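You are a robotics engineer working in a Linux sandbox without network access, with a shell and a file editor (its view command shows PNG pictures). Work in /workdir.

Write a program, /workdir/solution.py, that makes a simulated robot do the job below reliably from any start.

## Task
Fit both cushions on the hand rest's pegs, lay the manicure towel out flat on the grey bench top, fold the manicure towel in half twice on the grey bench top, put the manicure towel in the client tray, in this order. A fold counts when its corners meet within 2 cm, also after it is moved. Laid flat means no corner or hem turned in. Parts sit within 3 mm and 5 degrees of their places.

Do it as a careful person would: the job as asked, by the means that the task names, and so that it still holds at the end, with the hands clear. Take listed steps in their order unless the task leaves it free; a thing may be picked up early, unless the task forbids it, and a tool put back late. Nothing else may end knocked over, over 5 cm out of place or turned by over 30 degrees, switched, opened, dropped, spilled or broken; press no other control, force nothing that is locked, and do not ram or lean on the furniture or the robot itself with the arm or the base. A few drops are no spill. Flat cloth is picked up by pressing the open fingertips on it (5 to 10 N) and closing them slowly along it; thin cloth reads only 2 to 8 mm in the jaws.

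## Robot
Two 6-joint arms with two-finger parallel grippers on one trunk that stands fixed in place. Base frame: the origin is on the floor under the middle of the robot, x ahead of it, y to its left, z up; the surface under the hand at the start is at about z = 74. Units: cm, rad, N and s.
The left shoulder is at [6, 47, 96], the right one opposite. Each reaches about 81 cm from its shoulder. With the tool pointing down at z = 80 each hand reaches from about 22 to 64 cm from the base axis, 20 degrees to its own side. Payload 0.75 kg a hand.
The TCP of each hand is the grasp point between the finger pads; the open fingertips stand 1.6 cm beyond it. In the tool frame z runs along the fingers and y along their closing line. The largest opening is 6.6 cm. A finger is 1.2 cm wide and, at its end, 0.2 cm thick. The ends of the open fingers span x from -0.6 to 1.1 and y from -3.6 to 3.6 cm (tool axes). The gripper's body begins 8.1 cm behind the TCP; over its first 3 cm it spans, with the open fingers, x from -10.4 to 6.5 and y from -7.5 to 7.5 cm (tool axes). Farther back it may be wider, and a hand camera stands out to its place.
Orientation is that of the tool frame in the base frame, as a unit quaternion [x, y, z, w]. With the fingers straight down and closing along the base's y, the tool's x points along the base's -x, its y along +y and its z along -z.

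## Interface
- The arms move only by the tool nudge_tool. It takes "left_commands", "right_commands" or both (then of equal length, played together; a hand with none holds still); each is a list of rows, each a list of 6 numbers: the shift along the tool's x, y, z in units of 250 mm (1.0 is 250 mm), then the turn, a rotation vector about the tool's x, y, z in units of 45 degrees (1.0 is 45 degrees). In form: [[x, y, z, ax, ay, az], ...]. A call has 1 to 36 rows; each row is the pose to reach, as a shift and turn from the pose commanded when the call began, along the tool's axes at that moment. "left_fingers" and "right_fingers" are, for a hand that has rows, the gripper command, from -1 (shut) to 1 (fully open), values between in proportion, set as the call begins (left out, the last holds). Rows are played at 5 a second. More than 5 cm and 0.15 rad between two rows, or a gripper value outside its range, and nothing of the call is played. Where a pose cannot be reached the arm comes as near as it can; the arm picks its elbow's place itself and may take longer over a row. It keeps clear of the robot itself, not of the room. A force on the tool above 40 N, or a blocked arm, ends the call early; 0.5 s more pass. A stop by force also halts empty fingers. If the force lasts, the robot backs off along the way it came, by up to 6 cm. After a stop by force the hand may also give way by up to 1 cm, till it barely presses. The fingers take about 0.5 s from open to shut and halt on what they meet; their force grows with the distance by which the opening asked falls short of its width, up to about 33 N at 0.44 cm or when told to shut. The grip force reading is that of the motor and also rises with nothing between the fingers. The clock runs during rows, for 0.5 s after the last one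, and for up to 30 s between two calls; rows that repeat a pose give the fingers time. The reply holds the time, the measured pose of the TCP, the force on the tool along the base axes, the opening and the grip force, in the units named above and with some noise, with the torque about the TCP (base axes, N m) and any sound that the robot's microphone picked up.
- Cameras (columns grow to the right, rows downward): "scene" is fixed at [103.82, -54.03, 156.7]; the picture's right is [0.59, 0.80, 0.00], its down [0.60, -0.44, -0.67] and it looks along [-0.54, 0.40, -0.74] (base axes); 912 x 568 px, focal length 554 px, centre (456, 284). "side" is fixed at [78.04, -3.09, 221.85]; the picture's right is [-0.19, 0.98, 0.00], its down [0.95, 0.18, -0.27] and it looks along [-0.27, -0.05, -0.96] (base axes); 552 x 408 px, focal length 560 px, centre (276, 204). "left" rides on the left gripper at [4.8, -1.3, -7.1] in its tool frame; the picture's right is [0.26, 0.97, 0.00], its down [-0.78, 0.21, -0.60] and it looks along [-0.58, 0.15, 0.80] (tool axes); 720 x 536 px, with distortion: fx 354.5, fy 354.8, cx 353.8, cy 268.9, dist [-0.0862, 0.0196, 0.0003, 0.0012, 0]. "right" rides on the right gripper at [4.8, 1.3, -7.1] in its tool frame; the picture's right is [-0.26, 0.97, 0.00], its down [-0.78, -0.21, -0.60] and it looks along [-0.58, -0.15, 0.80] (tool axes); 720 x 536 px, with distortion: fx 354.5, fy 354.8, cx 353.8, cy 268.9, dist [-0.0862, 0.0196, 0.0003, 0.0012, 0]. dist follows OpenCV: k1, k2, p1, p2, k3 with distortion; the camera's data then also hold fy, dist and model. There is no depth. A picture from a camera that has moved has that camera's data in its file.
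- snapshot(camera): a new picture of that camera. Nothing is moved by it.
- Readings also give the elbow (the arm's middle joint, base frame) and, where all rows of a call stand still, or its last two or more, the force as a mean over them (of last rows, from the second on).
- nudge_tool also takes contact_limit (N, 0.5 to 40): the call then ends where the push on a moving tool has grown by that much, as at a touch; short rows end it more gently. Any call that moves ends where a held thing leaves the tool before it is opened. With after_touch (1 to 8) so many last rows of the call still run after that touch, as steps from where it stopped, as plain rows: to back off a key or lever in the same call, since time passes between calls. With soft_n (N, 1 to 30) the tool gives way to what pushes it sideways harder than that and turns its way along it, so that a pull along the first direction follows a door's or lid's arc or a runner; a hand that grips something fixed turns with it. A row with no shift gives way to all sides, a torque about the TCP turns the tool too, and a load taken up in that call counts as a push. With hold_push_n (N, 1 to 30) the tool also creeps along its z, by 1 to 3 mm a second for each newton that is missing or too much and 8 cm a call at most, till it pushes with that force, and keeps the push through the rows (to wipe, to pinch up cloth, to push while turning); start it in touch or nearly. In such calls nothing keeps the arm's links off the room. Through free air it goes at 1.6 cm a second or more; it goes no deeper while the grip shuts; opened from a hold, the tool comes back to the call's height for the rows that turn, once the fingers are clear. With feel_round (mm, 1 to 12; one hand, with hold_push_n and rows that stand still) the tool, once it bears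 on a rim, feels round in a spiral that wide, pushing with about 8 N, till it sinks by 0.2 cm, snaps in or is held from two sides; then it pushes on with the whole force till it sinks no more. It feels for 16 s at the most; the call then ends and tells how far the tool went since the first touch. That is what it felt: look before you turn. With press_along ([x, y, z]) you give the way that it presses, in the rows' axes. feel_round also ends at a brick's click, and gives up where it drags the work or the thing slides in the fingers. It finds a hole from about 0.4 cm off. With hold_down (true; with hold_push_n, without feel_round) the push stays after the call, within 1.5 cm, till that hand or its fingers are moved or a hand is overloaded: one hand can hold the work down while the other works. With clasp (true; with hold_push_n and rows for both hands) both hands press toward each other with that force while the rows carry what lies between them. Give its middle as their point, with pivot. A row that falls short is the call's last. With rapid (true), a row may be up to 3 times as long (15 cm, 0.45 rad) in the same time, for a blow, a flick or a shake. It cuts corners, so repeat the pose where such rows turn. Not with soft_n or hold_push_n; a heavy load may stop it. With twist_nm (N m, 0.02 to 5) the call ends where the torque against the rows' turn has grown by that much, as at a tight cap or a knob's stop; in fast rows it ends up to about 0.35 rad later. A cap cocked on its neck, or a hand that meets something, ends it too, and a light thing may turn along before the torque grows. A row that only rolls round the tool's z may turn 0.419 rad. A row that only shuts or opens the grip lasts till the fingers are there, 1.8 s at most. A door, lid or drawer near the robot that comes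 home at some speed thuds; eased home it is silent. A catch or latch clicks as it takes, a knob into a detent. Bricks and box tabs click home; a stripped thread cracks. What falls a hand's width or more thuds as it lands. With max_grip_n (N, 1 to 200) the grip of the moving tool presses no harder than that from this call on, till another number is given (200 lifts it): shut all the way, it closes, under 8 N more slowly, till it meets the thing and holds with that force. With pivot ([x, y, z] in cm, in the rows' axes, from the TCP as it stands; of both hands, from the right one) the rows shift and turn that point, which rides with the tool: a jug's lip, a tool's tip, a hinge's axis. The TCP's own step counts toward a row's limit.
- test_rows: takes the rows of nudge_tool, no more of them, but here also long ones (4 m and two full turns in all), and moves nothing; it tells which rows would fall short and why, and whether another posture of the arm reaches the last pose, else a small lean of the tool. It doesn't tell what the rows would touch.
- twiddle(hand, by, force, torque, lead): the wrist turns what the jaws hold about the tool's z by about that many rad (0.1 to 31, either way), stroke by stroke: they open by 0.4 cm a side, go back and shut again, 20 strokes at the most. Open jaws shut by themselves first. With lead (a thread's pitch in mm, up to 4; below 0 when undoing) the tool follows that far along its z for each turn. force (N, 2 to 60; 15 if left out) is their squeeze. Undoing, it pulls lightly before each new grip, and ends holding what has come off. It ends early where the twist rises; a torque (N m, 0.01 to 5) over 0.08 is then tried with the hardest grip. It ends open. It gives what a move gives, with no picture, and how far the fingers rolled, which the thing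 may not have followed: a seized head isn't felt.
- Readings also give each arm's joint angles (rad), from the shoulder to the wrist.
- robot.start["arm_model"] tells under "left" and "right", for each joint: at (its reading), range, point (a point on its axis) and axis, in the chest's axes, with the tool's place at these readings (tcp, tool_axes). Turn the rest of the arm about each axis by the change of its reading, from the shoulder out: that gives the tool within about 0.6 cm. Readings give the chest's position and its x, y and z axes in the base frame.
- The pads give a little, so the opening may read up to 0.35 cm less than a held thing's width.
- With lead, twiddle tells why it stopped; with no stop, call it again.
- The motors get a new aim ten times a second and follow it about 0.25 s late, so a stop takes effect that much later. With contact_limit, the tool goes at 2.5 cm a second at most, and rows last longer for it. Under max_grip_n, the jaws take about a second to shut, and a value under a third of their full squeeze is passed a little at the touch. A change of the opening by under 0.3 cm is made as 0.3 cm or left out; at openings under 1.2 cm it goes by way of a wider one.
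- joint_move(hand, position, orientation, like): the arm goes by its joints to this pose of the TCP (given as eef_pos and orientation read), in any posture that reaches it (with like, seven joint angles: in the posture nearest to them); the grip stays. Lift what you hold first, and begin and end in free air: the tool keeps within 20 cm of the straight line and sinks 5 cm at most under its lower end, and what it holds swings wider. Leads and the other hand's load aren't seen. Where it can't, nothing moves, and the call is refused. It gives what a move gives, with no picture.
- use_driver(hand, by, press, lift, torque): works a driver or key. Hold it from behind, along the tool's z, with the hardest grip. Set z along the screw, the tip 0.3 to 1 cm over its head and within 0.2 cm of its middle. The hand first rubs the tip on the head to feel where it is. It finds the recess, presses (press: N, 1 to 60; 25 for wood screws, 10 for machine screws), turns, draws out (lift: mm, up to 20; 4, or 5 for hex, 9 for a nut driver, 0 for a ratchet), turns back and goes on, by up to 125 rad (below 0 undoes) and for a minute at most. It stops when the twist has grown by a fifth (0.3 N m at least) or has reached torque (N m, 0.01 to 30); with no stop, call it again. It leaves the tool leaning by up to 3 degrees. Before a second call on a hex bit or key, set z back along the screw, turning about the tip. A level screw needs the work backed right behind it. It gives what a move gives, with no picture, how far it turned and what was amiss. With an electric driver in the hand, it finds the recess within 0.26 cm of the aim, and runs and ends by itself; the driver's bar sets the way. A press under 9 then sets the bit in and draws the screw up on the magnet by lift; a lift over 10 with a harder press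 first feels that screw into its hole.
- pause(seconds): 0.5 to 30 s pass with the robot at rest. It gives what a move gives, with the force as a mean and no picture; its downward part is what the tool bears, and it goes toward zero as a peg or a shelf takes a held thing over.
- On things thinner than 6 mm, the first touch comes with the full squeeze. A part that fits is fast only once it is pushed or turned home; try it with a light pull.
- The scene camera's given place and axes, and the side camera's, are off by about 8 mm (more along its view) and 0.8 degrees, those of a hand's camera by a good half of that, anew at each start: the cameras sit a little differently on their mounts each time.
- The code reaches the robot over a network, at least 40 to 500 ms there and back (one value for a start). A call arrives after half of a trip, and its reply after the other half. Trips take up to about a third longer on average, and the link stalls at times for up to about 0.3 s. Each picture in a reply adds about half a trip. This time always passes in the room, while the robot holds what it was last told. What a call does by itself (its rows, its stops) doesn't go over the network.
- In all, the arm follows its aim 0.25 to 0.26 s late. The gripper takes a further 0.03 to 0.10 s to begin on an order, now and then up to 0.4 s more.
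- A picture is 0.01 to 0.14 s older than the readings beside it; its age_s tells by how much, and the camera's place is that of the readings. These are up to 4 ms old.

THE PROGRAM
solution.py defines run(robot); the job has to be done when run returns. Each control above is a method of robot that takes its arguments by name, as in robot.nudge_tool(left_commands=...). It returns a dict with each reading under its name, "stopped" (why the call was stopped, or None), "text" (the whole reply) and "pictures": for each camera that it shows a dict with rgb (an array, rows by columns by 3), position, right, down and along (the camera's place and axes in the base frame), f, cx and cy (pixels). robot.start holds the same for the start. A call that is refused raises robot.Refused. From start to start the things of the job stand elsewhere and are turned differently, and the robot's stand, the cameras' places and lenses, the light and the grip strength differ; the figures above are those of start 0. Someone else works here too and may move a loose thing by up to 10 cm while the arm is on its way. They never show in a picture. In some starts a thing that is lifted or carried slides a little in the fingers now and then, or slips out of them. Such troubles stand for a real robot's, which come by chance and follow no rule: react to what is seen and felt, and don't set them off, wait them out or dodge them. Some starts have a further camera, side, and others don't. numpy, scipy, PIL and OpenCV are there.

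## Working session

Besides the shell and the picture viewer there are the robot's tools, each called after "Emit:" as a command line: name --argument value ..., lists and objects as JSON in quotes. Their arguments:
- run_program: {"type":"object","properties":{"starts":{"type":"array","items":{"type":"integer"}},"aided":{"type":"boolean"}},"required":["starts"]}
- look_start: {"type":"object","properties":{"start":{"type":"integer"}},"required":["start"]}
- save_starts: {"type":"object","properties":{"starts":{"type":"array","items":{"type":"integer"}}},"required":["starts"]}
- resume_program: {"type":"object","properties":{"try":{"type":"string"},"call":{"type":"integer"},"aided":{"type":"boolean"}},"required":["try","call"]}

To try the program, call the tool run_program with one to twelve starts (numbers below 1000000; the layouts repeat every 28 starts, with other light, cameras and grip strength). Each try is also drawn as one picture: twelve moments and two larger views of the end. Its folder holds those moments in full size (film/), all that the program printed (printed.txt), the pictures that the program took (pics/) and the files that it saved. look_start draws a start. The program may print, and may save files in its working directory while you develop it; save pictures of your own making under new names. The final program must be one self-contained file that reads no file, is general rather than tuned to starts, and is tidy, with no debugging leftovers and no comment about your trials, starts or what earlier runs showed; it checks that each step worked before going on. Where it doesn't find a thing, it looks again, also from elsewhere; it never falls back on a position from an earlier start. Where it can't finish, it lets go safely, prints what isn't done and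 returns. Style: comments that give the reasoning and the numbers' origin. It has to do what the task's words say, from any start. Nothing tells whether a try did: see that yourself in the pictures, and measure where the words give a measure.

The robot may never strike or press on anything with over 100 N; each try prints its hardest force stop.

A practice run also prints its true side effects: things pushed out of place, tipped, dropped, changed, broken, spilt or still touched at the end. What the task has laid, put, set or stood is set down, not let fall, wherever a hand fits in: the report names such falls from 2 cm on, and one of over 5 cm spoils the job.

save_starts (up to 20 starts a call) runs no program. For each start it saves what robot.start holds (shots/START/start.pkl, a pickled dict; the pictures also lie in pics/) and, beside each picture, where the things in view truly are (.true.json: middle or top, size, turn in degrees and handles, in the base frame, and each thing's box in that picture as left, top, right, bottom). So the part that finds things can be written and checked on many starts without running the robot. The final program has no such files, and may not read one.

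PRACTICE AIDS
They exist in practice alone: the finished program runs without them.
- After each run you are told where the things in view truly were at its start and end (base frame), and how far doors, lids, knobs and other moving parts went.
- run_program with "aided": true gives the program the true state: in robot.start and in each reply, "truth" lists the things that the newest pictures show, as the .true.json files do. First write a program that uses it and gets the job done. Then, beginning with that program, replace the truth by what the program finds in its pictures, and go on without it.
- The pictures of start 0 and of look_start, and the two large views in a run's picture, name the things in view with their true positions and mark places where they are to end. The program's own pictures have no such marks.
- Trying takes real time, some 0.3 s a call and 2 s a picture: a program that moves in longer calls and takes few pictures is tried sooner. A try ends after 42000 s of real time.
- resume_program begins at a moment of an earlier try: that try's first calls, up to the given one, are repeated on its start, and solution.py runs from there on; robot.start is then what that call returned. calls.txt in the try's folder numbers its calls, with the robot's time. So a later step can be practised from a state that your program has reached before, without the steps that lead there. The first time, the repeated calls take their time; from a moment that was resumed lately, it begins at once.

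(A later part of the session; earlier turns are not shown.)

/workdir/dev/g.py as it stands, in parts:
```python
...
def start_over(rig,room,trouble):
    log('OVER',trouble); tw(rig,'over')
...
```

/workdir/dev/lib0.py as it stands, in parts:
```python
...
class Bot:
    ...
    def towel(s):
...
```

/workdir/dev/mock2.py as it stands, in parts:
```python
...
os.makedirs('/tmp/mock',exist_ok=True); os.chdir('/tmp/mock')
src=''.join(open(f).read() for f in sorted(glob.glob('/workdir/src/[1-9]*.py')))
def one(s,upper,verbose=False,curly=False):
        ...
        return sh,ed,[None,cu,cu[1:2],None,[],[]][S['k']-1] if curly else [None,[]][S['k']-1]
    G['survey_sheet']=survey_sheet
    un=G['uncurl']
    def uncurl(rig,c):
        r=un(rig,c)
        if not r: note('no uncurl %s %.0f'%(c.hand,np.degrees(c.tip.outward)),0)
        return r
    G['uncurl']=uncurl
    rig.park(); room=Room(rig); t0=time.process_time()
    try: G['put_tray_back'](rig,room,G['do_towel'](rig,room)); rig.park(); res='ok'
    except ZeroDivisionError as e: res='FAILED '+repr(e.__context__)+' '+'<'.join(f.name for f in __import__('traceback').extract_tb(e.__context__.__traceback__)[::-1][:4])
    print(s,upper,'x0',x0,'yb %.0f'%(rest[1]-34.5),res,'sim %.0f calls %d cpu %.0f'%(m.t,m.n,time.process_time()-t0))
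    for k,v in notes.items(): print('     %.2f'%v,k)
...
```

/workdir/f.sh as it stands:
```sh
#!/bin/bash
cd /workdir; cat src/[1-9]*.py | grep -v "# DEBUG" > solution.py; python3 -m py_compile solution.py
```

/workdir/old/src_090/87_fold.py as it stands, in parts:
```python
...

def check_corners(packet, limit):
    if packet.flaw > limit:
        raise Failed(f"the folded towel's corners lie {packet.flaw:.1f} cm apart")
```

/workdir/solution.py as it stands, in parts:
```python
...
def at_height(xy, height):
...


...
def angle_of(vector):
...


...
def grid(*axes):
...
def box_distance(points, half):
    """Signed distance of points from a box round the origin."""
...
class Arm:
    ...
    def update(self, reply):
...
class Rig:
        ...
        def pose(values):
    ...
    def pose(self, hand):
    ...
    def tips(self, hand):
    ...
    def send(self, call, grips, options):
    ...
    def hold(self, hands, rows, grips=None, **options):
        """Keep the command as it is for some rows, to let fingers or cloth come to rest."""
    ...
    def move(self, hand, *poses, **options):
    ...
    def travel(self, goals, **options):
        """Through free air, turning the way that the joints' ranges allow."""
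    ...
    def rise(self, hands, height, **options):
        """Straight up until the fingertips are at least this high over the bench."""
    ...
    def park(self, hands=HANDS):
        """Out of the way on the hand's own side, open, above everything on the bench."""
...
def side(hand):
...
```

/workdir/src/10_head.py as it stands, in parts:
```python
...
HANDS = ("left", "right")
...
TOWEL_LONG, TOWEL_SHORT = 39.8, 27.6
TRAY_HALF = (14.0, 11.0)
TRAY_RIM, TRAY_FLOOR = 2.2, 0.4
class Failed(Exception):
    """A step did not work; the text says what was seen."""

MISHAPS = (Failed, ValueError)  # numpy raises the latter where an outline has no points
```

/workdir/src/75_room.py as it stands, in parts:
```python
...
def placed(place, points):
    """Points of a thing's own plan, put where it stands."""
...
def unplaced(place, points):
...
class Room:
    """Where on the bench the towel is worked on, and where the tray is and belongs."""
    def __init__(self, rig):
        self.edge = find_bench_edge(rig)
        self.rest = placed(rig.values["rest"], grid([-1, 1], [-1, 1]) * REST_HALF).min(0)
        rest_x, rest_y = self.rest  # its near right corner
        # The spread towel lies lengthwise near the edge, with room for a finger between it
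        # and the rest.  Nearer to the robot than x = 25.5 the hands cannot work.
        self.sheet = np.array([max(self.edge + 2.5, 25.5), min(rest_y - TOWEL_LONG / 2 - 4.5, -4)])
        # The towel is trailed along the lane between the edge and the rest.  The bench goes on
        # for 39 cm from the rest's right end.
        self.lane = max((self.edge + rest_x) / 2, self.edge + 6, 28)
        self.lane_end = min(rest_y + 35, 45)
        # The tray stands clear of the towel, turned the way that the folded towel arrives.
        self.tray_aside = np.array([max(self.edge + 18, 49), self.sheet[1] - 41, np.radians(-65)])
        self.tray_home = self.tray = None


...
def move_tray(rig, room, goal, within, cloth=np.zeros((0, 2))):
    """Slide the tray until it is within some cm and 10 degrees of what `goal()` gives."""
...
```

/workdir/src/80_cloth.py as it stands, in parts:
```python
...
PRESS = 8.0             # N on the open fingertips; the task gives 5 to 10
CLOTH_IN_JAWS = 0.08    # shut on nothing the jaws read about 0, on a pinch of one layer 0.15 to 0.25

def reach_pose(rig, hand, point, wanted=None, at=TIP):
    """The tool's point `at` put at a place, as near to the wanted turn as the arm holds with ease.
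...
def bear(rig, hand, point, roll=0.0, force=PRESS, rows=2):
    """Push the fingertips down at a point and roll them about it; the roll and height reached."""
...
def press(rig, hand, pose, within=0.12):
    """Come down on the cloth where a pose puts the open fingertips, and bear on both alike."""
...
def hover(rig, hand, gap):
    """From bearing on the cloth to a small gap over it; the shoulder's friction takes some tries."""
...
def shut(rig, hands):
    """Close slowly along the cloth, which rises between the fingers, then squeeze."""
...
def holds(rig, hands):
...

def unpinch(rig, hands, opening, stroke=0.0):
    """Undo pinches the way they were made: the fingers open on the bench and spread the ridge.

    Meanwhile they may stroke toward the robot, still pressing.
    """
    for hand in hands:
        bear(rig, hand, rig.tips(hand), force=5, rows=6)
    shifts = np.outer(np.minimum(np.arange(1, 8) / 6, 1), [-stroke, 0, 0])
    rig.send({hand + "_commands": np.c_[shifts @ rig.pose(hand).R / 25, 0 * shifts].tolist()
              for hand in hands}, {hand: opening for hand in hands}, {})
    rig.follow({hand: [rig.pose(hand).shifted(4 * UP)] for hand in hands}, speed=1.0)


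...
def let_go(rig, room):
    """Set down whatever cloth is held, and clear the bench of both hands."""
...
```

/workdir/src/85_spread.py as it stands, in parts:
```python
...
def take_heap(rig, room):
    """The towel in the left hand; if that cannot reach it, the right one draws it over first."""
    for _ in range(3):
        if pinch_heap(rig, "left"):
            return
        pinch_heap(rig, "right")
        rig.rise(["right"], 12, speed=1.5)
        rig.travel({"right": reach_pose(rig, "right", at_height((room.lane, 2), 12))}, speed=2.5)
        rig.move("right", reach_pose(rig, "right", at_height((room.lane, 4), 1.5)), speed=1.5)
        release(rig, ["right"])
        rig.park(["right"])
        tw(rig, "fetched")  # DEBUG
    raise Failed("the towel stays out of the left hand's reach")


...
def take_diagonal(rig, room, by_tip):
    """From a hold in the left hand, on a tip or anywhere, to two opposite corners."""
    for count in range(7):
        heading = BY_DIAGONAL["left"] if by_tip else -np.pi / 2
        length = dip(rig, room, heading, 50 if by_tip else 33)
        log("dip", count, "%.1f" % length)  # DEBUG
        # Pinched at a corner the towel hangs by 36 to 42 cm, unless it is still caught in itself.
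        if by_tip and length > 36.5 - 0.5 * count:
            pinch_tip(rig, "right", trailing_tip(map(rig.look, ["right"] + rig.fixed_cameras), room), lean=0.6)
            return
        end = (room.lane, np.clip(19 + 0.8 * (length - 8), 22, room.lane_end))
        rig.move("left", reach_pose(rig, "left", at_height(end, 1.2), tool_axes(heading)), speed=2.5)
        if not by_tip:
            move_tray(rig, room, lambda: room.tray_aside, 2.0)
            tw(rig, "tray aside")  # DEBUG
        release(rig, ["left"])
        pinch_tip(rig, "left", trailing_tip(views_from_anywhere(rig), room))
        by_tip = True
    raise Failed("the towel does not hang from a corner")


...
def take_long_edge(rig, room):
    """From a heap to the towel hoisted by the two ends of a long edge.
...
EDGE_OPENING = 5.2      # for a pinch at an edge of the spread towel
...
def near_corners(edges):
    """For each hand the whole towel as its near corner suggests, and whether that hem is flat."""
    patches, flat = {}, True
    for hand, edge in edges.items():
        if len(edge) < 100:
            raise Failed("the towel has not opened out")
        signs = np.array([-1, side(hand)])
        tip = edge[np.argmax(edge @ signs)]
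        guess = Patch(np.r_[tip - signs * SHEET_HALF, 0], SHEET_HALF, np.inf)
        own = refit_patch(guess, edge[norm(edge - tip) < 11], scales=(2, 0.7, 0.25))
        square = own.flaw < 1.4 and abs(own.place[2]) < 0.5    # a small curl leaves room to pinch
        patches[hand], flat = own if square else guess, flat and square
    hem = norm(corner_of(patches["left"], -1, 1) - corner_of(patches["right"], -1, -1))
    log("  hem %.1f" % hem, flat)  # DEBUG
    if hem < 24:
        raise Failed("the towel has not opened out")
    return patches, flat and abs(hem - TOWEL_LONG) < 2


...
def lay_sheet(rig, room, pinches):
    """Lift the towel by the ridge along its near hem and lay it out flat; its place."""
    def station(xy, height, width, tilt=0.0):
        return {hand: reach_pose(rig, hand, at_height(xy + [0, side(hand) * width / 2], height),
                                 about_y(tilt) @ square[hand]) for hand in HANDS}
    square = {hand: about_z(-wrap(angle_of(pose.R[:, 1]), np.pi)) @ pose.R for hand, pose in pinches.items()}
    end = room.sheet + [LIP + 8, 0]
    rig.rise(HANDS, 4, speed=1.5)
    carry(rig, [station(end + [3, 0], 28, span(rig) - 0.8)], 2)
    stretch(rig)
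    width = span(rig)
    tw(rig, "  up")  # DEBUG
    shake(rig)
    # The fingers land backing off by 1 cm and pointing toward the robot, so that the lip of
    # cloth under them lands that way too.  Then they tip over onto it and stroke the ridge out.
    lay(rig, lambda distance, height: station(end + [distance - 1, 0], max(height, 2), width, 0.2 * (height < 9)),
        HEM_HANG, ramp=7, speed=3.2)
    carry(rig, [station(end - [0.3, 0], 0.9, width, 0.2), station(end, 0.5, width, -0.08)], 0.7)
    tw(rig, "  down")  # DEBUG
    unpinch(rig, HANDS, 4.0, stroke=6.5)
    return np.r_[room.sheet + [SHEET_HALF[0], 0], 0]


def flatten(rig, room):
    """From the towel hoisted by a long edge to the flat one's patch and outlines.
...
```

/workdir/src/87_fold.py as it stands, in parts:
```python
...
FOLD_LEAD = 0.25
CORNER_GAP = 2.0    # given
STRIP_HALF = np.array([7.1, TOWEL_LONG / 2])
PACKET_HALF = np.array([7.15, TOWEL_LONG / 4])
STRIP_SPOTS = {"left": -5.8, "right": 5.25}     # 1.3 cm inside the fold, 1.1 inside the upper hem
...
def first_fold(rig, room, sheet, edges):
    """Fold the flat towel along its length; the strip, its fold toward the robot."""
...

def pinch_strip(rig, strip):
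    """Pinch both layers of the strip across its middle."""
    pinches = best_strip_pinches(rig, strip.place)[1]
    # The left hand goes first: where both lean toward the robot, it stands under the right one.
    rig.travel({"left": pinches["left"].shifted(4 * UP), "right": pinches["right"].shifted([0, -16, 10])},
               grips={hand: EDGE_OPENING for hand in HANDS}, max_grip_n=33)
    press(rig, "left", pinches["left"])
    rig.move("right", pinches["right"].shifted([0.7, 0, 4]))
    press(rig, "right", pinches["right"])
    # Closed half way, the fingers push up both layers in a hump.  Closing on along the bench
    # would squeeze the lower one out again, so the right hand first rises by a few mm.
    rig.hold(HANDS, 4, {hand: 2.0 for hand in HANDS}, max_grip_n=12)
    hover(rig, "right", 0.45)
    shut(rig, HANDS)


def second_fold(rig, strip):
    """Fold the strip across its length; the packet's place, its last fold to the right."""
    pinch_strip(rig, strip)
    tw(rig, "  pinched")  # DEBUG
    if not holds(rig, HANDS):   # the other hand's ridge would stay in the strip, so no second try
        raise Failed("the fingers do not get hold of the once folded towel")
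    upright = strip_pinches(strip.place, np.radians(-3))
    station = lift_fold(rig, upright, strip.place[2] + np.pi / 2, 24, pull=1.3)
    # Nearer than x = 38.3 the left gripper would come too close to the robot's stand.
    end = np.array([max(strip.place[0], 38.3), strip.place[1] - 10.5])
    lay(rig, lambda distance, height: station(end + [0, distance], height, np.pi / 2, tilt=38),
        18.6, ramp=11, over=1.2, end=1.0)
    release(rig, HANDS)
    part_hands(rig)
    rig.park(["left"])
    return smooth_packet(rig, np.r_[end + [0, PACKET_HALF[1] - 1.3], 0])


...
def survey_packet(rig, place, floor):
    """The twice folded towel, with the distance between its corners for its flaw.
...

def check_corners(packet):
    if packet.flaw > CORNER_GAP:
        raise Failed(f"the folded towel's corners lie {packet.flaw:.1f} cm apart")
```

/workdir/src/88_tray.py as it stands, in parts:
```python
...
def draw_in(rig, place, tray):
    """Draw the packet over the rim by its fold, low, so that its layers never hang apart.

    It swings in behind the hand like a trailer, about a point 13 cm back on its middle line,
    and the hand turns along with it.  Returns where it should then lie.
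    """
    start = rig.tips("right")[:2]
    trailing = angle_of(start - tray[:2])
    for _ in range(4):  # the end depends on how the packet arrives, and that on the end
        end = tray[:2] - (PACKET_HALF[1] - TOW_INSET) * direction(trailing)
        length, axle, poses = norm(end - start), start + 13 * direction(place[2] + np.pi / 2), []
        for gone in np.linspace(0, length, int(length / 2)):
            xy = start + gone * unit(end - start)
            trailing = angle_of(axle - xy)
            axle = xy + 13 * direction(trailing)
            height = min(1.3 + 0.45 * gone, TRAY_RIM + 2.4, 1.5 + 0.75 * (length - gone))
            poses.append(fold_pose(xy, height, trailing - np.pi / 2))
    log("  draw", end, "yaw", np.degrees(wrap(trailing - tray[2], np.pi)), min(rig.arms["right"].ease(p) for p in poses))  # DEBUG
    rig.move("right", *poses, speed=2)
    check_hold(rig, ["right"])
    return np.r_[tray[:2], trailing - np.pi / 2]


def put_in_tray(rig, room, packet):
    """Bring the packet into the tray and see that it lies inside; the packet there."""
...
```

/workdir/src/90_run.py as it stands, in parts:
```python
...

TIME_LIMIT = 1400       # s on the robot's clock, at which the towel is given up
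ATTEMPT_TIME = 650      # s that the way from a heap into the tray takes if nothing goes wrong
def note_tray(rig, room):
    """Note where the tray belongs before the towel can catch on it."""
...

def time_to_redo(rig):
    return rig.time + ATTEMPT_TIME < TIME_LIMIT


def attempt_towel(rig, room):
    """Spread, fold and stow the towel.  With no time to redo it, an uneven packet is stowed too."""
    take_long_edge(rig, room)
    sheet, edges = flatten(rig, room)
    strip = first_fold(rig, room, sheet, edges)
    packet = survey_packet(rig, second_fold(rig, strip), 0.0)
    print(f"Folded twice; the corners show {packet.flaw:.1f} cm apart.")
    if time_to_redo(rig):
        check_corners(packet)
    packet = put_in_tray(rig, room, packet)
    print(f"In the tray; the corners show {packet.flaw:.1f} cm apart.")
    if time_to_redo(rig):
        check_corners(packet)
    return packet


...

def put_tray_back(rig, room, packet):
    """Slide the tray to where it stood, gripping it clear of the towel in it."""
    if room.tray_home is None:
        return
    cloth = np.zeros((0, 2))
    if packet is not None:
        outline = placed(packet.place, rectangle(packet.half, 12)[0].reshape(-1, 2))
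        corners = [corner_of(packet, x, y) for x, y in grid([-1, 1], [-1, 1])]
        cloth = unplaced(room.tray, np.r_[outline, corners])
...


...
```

```bash
cd /workdir; cp -r src old/src_095; python3 - <<'EOF'
def sub(f,a,b):
    s=open(f).read(); assert s.count(a)==1,(f,a,s.count(a)); open(f,'w').write(s.replace(a,b))
sub('src/10_head.py','''MISHAPS = (Failed, ValueError)  # numpy raises the latter where an outline has no points''',
'''MISHAPS = (Failed, ValueError, IndexError, cv2.error)   # the latter where an outline has no points''')
# tray
sub('src/75_room.py','''np.array([max(self.edge + 18, 49), self.sheet[1] - 41, np.radians(-65)])''','''np.array([max(self.edge + 18, 50), self.sheet[1] - 42, np.radians(-65)])''')
sub('src/85_spread.py','''move_tray(rig, room, lambda: room.tray_aside, 2.0)''','''move_tray(rig, room, lambda: room.tray_aside, 1.5)''')
sub('src/88_tray.py','''    trailing = angle_of(start - tray[:2])
''','''    trailing = angle_of(start - tray[:2])
    # Cloth that runs against the wall can hook on the rim and take the tray along.  So the fold
    # is up 1.5 cm before any of it gets there, by enough for its ends to droop by 2.8 cm.
    fold = placed(place, grid([-1, 0, 1], [-1]) * PACKET_HALF)
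    run_up = np.clip(box_distance(unplaced(tray, fold), TRAY_HALF).min() - 1.5, 1.5, 8)
''')
sub('src/88_tray.py','''            height = min(1.3 + 0.45 * gone, TRAY_RIM + 2.4, 1.5 + 0.75 * (length - gone))
''','''            height = min(np.interp(gone, [0, run_up], [1.3, TRAY_RIM + 2.8]), 1.5 + 0.75 * (length - gone))
''')
sub('src/85_spread.py','''        rig.rise(["right"], 12, speed=1.5)
        rig.travel({"right": reach_pose(rig, "right", at_height((room.lane, 2), 12))}, speed=2.5)
''','''        # From the tray's side of the bench it is carried high, lest it catch on the rim.
        height = 28 if rig.tips("right")[1] < room.sheet[1] - TOWEL_LONG / 2 else 12
        rig.move("right", reach_pose(rig, "right", at_height(rig.tips("right"), height), rig.pose("right").R),
                 speed=1.5)
        rig.travel({"right": reach_pose(rig, "right", at_height((room.lane, 2), height))}, speed=2.5)
''')
# taut hem
sub('src/80_cloth.py','''def unpinch(rig, hands, opening, stroke=0.0):
    """Undo pinches the way they were made: the fingers open on the bench and spread the ridge.

    Meanwhile they may stroke toward the robot, still pressing.
    """
    for hand in hands:
        bear(rig, hand, rig.tips(hand), force=5, rows=6)
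    shifts = np.outer(np.minimum(np.arange(1, 8) / 6, 1), [-stroke, 0, 0])
    rig.send({hand + "_commands": np.c_[shifts @ rig.pose(hand).R / 25, 0 * shifts].tolist()
              for hand in hands}, {hand: opening for hand in hands}, {})
''','''def unpinch(rig, hands, opening, stroke=0.0, apart=0.0):
    """Undo pinches the way they were made: the fingers open on the bench and spread the ridge.

    Meanwhile they may stroke toward the robot, still pressing, and each pull outward by
    `apart`, so that the middle of the hem between them does not lag behind in a wave.
    """
    shares, call = np.minimum(np.arange(1, 8)[:, None] / [6, 4, 1], 1), {}
    for hand in hands:
        bear(rig, hand, rig.tips(hand), force=5, rows=6)
        shifts = shares * [-stroke, side(hand) * apart, 0]
        call[hand + "_commands"] = np.c_[shifts @ rig.pose(hand).R / 25, 0 * shifts].tolist()
    rig.send(call, {hand: opening for hand in hands}, {})
''')
sub('src/85_spread.py','unpinch(rig, HANDS, 4.0, stroke=6.5)','unpinch(rig, HANDS, 4.0, stroke=6.5, apart=0.7)')
sub('src/85_spread.py','''    if hem < 24:
''','''    if hem < 30:    # with a quarter of it tucked away, a pinch there would only tangle it
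''')
# strip pinch
sub('src/87_fold.py','''    press(rig, "right", pinches["right"])
    # Closed half way, the fingers push up both layers in a hump.  Closing on along the bench
    # would squeeze the lower one out again, so the right hand first rises by a few mm.
    rig.hold(HANDS, 4, {hand: 2.0 for hand in HANDS}, max_grip_n=12)
    hover(rig, "right", 0.45)
    shut(rig, HANDS)
''','''    pinch_layers(rig, pinches["right"], HANDS)
    for _ in range(2):
        if rig.arms["right"].opening > TWO_LAYERS or not holds(rig, ["left"]):
            break
        print(f"Pinching again: at {rig.arms['right'].opening:.2f} cm the jaws hold one layer at most.")
        unpinch(rig, ["right"], EDGE_OPENING)
        pinch_layers(rig, pinches["right"], ["right"])
''')
sub('src/87_fold.py','''def pinch_strip(rig, strip):
''','''def pinch_layers(rig, pose, hands):
    """Press the right hand on two loose layers and shut these hands on the cloth.

    Closed half way, the fingers push up both layers in a hump.  Closing on along the bench
    would squeeze the lower one out again, so the right hand first rises by a few mm.
    """
    press(rig, "right", pose)
    rig.hold(hands, 4, {hand: 2.0 for hand in hands}, max_grip_n=12)
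    hover(rig, "right", 0.45)
    shut(rig, hands)


def pinch_strip(rig, strip):
''')
sub('src/87_fold.py','''CORNER_GAP = 2.0    # given
''','''CORNER_GAP = 2.0    # given
TWO_LAYERS = 0.28   # a pinch of one layer reads up to 0.26 in the jaws, one of two from 0.3 on
''')
sub('src/87_fold.py','''    if not holds(rig, HANDS):   # the other hand's ridge would stay in the strip, so no second try
''','''    if not holds(rig, HANDS):
''')
sub('src/87_fold.py','''def check_corners(packet):
    if packet.flaw > CORNER_GAP:''','''def check_corners(packet, limit):
    if packet.flaw > limit:''')
sub('src/80_cloth.py','on a pinch of one layer 0.15 to 0.25','on a pinch of one layer 0.15 to 0.26')
# attempts
f='src/90_run.py'
sub(f,'TIME_LIMIT = 1400 ','TIME_LIMIT = 3300 ')
s=open(f).read(); i=s.index('def time_to_redo'); j=s.index('def put_tray_back')
s=s[:i]+'''def attempts_left(rig):
    return (TIME_LIMIT - rig.time) / ATTEMPT_TIME


def corner_limit(rig):
    """The gap that is let pass: less than the task's while there is ample time to redo the towel."""
    left = attempts_left(rig)
    return CORNER_GAP - 0.2 if left > 2 else CORNER_GAP if left > 1 else np.inf


def attempt_towel(rig, room):
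    """Spread, fold and stow the towel; the packet in the tray."""
    take_long_edge(rig, room)
    sheet, edges = flatten(rig, room)
    strip = first_fold(rig, room, sheet, edges)
    packet = survey_packet(rig, second_fold(rig, strip), 0.0)
    print(f"Folded twice; the corners show {packet.flaw:.1f} cm apart.")
    check_corners(packet, corner_limit(rig))
    packet = put_in_tray(rig, room, packet)
    print(f"In the tray; the corners show {packet.flaw:.1f} cm apart.")
    check_corners(packet, corner_limit(rig))
    return packet


def do_towel(rig, room):
    """The towel's whole way; after any mishap it is taken up anew as a heap."""
    note_tray(rig, room)
    room.tray = None    # the towel may draw it along
    for attempt in range(12):
        rig.deadline = TIME_LIMIT
        try:
            if attempt:
                let_go(rig, room)
            return attempt_towel(rig, room)
        except MISHAPS as trouble:
            print(f"A mishap with the towel at {rig.time:.0f} s:", trouble)
            start_over(rig, room, trouble)  # DEBUG
            room.tray = None
        finally:
            rig.deadline = np.inf
        if attempts_left(rig) < 0.9:
            break
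    let_go(rig, room)
    raise Failed("every attempt has gone wrong")


'''+s[j:]
s=s.replace('        check_corners(packet)\n','        check_corners(packet, CORNER_GAP)\n')
open(f,'w').write(s)
EOF
./f.sh; cat > /tmp/chk.py <<'EOF'
import ast,builtins,re,symtable
s=open('/workdir/solution.py').read(); G={}; exec(s,G)
def walk(t):
    for y in t.get_symbols():
        if t.get_name()!='top' and y.is_global() and y.is_referenced() and y.get_name() not in G and not hasattr(builtins,y.get_name()): print('UNDEFINED',t.get_name(),y.get_name())
    for c in t.get_children(): walk(c)
walk(symtable.symtable(s,'s','exec'))
for n in G:
    if not n.startswith('__') and n!='run' and len(re.findall(r'\b'+n+r'\b',s))<2: print('unused',n)
print('checked; longest',max(map(len,s.splitlines())))
EOF
python3 /tmp/chk.py
# mock with: one-layer reading twice, a forced redo from the tray
python3 - <<'EOF'
s=open('/workdir/dev/mock2.py').read()
s=s.replace("src=''.join(open(f).read() for f in sorted(glob.glob('/workdir/src/[1-9]*.py')))","src=open('/workdir/solution.py').read()")
s=s.replace("    rig.park(); room=Room(rig)","""    G['TWO_LAYERS']=.5; cc=G['check_corners']; S['cc']=0
    def check_corners(p,l):
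        S['cc']+=1
        if S['cc']==2: S.update(heap=room.tray_aside[:2].copy(),n=0,k=0,w=[40.5,34,36,36,36,36]); raise G['Failed']('forced')
    G['check_corners']=check_corners
    rig.park(); room=Room(rig)""")
open('/tmp/mock4.py','w').write(s)
EOF
for a in 0 4 14 10 19l 7; do timeout 100 python3 /tmp/mock4.py $a > /tmp/m_$a.txt 2>&1 & done; wait; for a in 0 4 14 10 19l 7; do grep -v -E "Folded|In the tray|Pinching" /tmp/m_$a.txt; done; grep -c Pinching /tmp/m_0.txt
```

```text
checked; longest 114
A mishap with the towel at 650 s: forced
0 right x0 34 yb -10 ok sim 1336 calls 672 cpu 5
     -0.15 ease left bear<rock<press
     0.06 hands press<pinch_layers<pinch_strip
     0.02 hands settle<press<pinch_layers
     -0.17 ease right lay<second_fold<attempt_towel
A mishap with the towel at 687 s: forced
4 right x0 29 yb -20 ok sim 1363 calls 679 cpu 7
     0.28 rest left lay<shake_out<lay_away
     0.57 rest left release<lay_away<flatten
     0.66 rest left bear<rock<press
     -0.03 hands press<pinch_layers<pinch_strip
     -0.49 ease right draw_in<put_in_tray<attempt_towel
     -0.90 ease right release<put_in_tray<attempt_towel
     -0.76 ease right rise<look_down<survey_packet
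     -0.07 ease right look_down<survey_packet<put_in_tray
A mishap with the towel at 622 s: forced
14 right x0 14 yb -5 ok sim 1280 calls 640 cpu 5
     0.06 rest left lay_sheet<flatten<attempt_towel
     0.06 hands press<pinch_layers<pinch_strip
     0.01 hands settle<press<pinch_layers
A mishap with the towel at 629 s: forced
10 right x0 24 yb -5 ok sim 1287 calls 645 cpu 5
     0.06 hands press<pinch_layers<pinch_strip
     0.01 hands settle<press<pinch_layers
A mishap with the towel at 644 s: forced
19 left x0 24 yb -10 ok sim 1333 calls 668 cpu 5
     -0.14 hands press<pinch_layers<pinch_strip
A mishap with the towel at 670 s: forced
7 right x0 19 yb -10 ok sim 1356 calls 675 cpu 5
     -0.14 hands press<pinch_layers<pinch_strip
4
```

```bash
cd /workdir; cat src/75_room.py; cat f.sh; ls /tmp/*.py
```

```text
# ---------------------------------------------------------------- the tray and the free space

def rectangle(half, count):
    """Points along the four sides of a rectangle, short of its corners, and their outward normals."""
    normals = np.array([[1.0, 0], [0, 1], [-1, 0], [0, -1]])[:, None]
    along = np.linspace(-0.8, 0.8, count)[:, None] * normals[..., ::-1]
    return (normals + along) * half, normals + 0 * along


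def placed(place, points):
    """Points of a thing's own plan, put where it stands."""
    return points @ about_z(place[2])[:2, :2].T + place[:2]


def unplaced(place, points):
    return (points - place[:2]) @ about_z(place[2])[:2, :2]


def light_at(view, points, height):
    """The log brightness at places over the bench; nan where they are hidden or out of view."""
    heights = np.full(points.shape[:-1] + (1,), BENCH_Z + height)
    pixels, seen = view.pixels(np.concatenate([points, heights], -1))
    light = sample(view.brightness, pixels)
    return np.where(seen & (light > DARK), np.log(light + 1), np.nan)


def spot_tray(view):
    """The place where a rectangle of the tray's size is brighter inside on all sides, or None."""
    low, high = SEARCH_AREA[0] - 20, SEARCH_AREA[1] + 20
    xs, ys = np.arange(low[0], high[0], 0.5), np.arange(low[1], high[1], 0.5)
    light = light_at(view, grid(xs, ys).reshape(len(xs), len(ys), 2), TRAY_RIM / 2)
    middles = grid(*[np.arange(a, b) for a, b in zip(*SEARCH_AREA)])
    rim, outward = rectangle(TRAY_HALF, 7)
    best = (0.3, None)  # the tray's inside is some 40 % brighter than the bench
    for yaw in np.radians(np.arange(0, 180, 6)):
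        cells = [2 * (middles[:, None, None] + placed([0, 0, yaw], rim + by * outward) - low) + 0.5
                 for by in (-2.2, 1.5)]
        inside, outside = (light[tuple(np.moveaxis(c.astype(int), -1, 0))] for c in cells)
        sides = np.nan_to_num(np.clip(inside - outside, -0.4, 0.4)).mean(-1)
        scores = sides.mean(-1) + sides.min(-1)
        if scores.max() > best[0]:
            best = (scores.max(), np.r_[middles[scores.argmax()], yaw])
    return best[1]


def measure_tray(view, place):
    """The tray's place by its rim, seen from over it; None if the rim is not near `place`."""
    rim, outward = (a.reshape(-1, 2) for a in rectangle(TRAY_HALF, 25))
    values = {"tray": np.array(place)}
    for reach in (3.0, 1.2, 0.8):
        steps = np.arange(-reach, reach, 0.1)
        points = placed(values["tray"], rim[:, None] + steps[:, None] * outward[:, None])
        light = light_at(view, points, TRAY_RIM)
        fall = np.nan_to_num(light[:, :-4] - light[:, 4:])
        edge = points[np.arange(len(rim)), fall.argmax(1) + 2][fall.max(1) > 0.15]
        if len(edge) < 35:
            return None

        def misfit(values, scale):
            return box_distance(unplaced(values["tray"], edge), TRAY_HALF)
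        robust_fit([(["tray"], misfit)], values, {"tray": (place, PLACE_PRIOR)}, (reach / 2, 0.2))
    log("tray", values["tray"], len(edge), np.percentile(np.abs(misfit(values, 1)), [50, 75]))  # DEBUG
    return values["tray"] if np.median(np.abs(misfit(values, 1))) < 0.4 else None


def find_tray(rig, expected=None):
    """Spot the tray, unless its place is roughly known, and measure it from the right hand."""
    for place in chain([expected], map(spot_tray, views_from_anywhere(rig))):
        if place is None:
            continue
        middle = at_height(place, 0)
        heading = bearing(rig, "right", middle)
        rig.rise(["right"], 14)
        poses = (rig.gaze("right", middle + np.r_[ahead * direction(heading), 0], heading, lean, 40)
                 for ahead, lean in ((8, -0.25), (8, -0.1), (4, 0.05), (0, 0.2)))
        pose = max(poses, key=lambda pose: min(rig.arms["right"].ease(pose), 0.5) - (pose.p[0] < 22))
        rig.travel({"right": pose}, grips={"right": MAX_OPENING})
        close = rig.look("right")
        for guess in (spot_tray(close), place):
            measured = None if guess is None else measure_tray(close, guess)
            if measured is not None:
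                return measured
    raise Failed("the tray is not to be seen")


def find_bench_edge(rig):
    """x of the bench's near edge: where the floor, or the robot, gives way to plain grey."""
    xs, ys = np.arange(8, 50, 0.25), np.arange(-30, 31, 2)
    for view in views_from_anywhere(rig):
        pixels, seen = view.pixels(grid(xs, ys, [BENCH_Z]))
        red, blue, light = (sample(a, pixels) for a in (view.red, view.blue, view.brightness))
        grey = seen & (np.abs(red) < 0.06) & (np.abs(blue) < 0.09) & (light > DARK)
        grey &= light > 0.65 * np.median(light[grey]) if grey.any() else False
        grey, seen = (a.reshape(len(xs), len(ys)) for a in (grey, seen))
        step = np.where(grey, 1, -1.0 * seen).mean(1)
        rise = np.correlate(step, np.repeat([-1, 1], 12) / 24, "valid")
        if rise.max() > 0.35:
            return xs[rise.argmax() + 12]
    raise Failed("the bench's edge is not to be seen")


class Room:
    """Where on the bench the towel is worked on, and where the tray is and belongs."""

    def __init__(self, rig):
        self.edge = find_bench_edge(rig)
        self.rest = placed(rig.values["rest"], grid([-1, 1], [-1, 1]) * REST_HALF).min(0)
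        rest_x, rest_y = self.rest  # its near right corner
        # The spread towel lies lengthwise near the edge, with room for a finger between it
        # and the rest.  Nearer to the robot than x = 25.5 the hands cannot work.
        self.sheet = np.array([max(self.edge + 2.5, 25.5), min(rest_y - TOWEL_LONG / 2 - 4.5, -4)])
        # The towel is trailed along the lane between the edge and the rest.  The bench goes on
        # for 39 cm from the rest's right end.
        self.lane = max((self.edge + rest_x) / 2, self.edge + 6, 28)
        self.lane_end = min(rest_y + 35, 45)
        # The tray stands clear of the towel, turned the way that the folded towel arrives.
        self.tray_aside = np.array([max(self.edge + 18, 50), self.sheet[1] - 42, np.radians(-65)])
        self.tray_home = self.tray = None


def tray_change(tray, goal):
    return np.r_[goal[:2] - tray[:2], wrap(goal[2] - tray[2], np.pi)]


def locate_tray(rig, room, expected=None):
    """Measure the tray.  Where somebody else has shifted it, its home shifts with it."""
    tray = find_tray(rig, expected)
    if room.tray_home is None:
        room.tray_home = tray
    elif room.tray is not None and norm(tray[:2] - room.tray[:2]) > 2:
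        room.tray_home = room.tray_home + tray_change(room.tray, tray)
    room.tray = tray


def twist_in_jaws(change, yaw, point):
    """The torque about a point of the tray that sliding it takes, per unit of friction."""
    floor = grid(np.linspace(-0.85, 0.85, 7), np.linspace(-0.8, 0.8, 5)) * TRAY_HALF
    slip = unit(change[:2] @ about_z(yaw)[:2, :2] + change[2] * floor[:, ::-1] * [-1, 1])
    lever = floor - point
    return abs((lever[:, 0] * slip[:, 1] - lever[:, 1] * slip[:, 0]).mean())


def tray_route(rig, tray, goal, cloth):
    """The right hand's poses that slide the tray to a goal, holding it by a wall.

    The jaws pass on little torque, so the grip is chosen where a plain pull does most of the
    turning.  It keeps off `cloth`, the outline of a towel in the tray's own plan.
    """
    arm, options = rig.arms["right"], []
    change = tray_change(tray, goal)
    places = tray + np.linspace(0, 1, 9)[:, None] * change
    for rim, outward in zip(*(a.reshape(-1, 2) for a in rectangle(TRAY_HALF, 5))):
        twist = np.mean([twist_in_jaws(change, place[2], rim) for place in places[::4]])
        ahead = placed([0, 0, places[4, 2]], rim) @ unit(change[:2])
        gap = norm(cloth - (rim - 1.5 * outward)).min(initial=2.0)
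        for turn in (-np.pi / 2, np.pi / 2):
            grip = tip_pose(np.r_[rim - 0.3 * outward, TRAY_FLOOR + 0.7],
                            tool_axes(angle_of(outward) + turn))
            route = [flat_pose(place) @ grip for place in places]
            rolls = [arm.joints(pose)[5] for pose in route]
            ease = min(min(arm.ease(pose), arm.ease(pose.shifted(6 * UP)), (pose.p[0] - 24) / 4)
                       for pose in route)
            score = min(ease, 0.5) - 0.08 * twist + 0.01 * ahead + gap - 0.03 * np.abs(rolls).max()
            options.append((score - 9 * (ease < 0 or np.abs(np.diff(rolls)).max() > 1), route))
    score, route = max(options, key=lambda option: option[0])
    log("  route", score, change)  # DEBUG
    if score < -5:
        raise Failed("the tray is out of reach")
    return route


def slide_tray(rig, room, goal, cloth, wary):
    """Take the tray by a wall and slide it over the bench; False if it only seemed to be gone.

    Before the fingers come down, the scene camera shows whether somebody has moved it.  The
    arm hides much of it by then, so that may be a false alarm.
    """
    route = tray_route(rig, room.tray, goal, cloth)
    rig.rise(["right"], 10)
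    rig.travel({"right": route[0].shifted(6 * UP)}, grips={"right": 2.8}, max_grip_n=33)
    rig.settle("right", route[0].shifted(2 * UP), 0.25)
    before, spotted = room.tray, spot_tray(rig.look("scene")) if wary else None
    log("  spotted", spotted)  # DEBUG
    if spotted is not None and 3.5 < norm(spotted[:2] - before[:2]) < 12:
        locate_tray(rig, room, spotted)
        return norm(room.tray[:2] - before[:2]) > 2
    rig.move("right", route[0], speed=1.0)
    rig.grip("right", 0)
    log("  wall", rig.arms["right"].opening)  # DEBUG
    if rig.arms["right"].opening > 0.05:
        room.tray = None
        rig.move("right", *route[1:], speed=1.5)
        log("  slid", rig.pose("right").p - route[-1].p, np.degrees(rotvec(rig.pose("right").R @ route[-1].R.T)), rig.arms["right"].opening)  # DEBUG
    rig.grip("right", 2.6)
    locate_tray(rig, room, goal if room.tray is None else None)
    return True


def move_tray(rig, room, goal, within, cloth=np.zeros((0, 2))):
    """Slide the tray until it is within some cm and 10 degrees of what `goal()` gives."""
    locate_tray(rig, room, room.tray)
    wary = True
    for _ in range(10):
        off = tray_change(room.tray, goal())
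        if norm(off[:2]) < within and abs(off[2]) < np.radians(10):
            return
        wary = slide_tray(rig, room, goal(), cloth, wary)
    raise Failed("the tray does not slide to where it should")


#!/bin/bash
cd /workdir; cat src/[1-9]*.py | grep -v "# DEBUG" > solution.py; python3 -m py_compile solution.py
/tmp/a.py
/tmp/chk.py
/tmp/m.py
/tmp/mock3.py
/tmp/mock4.py
```

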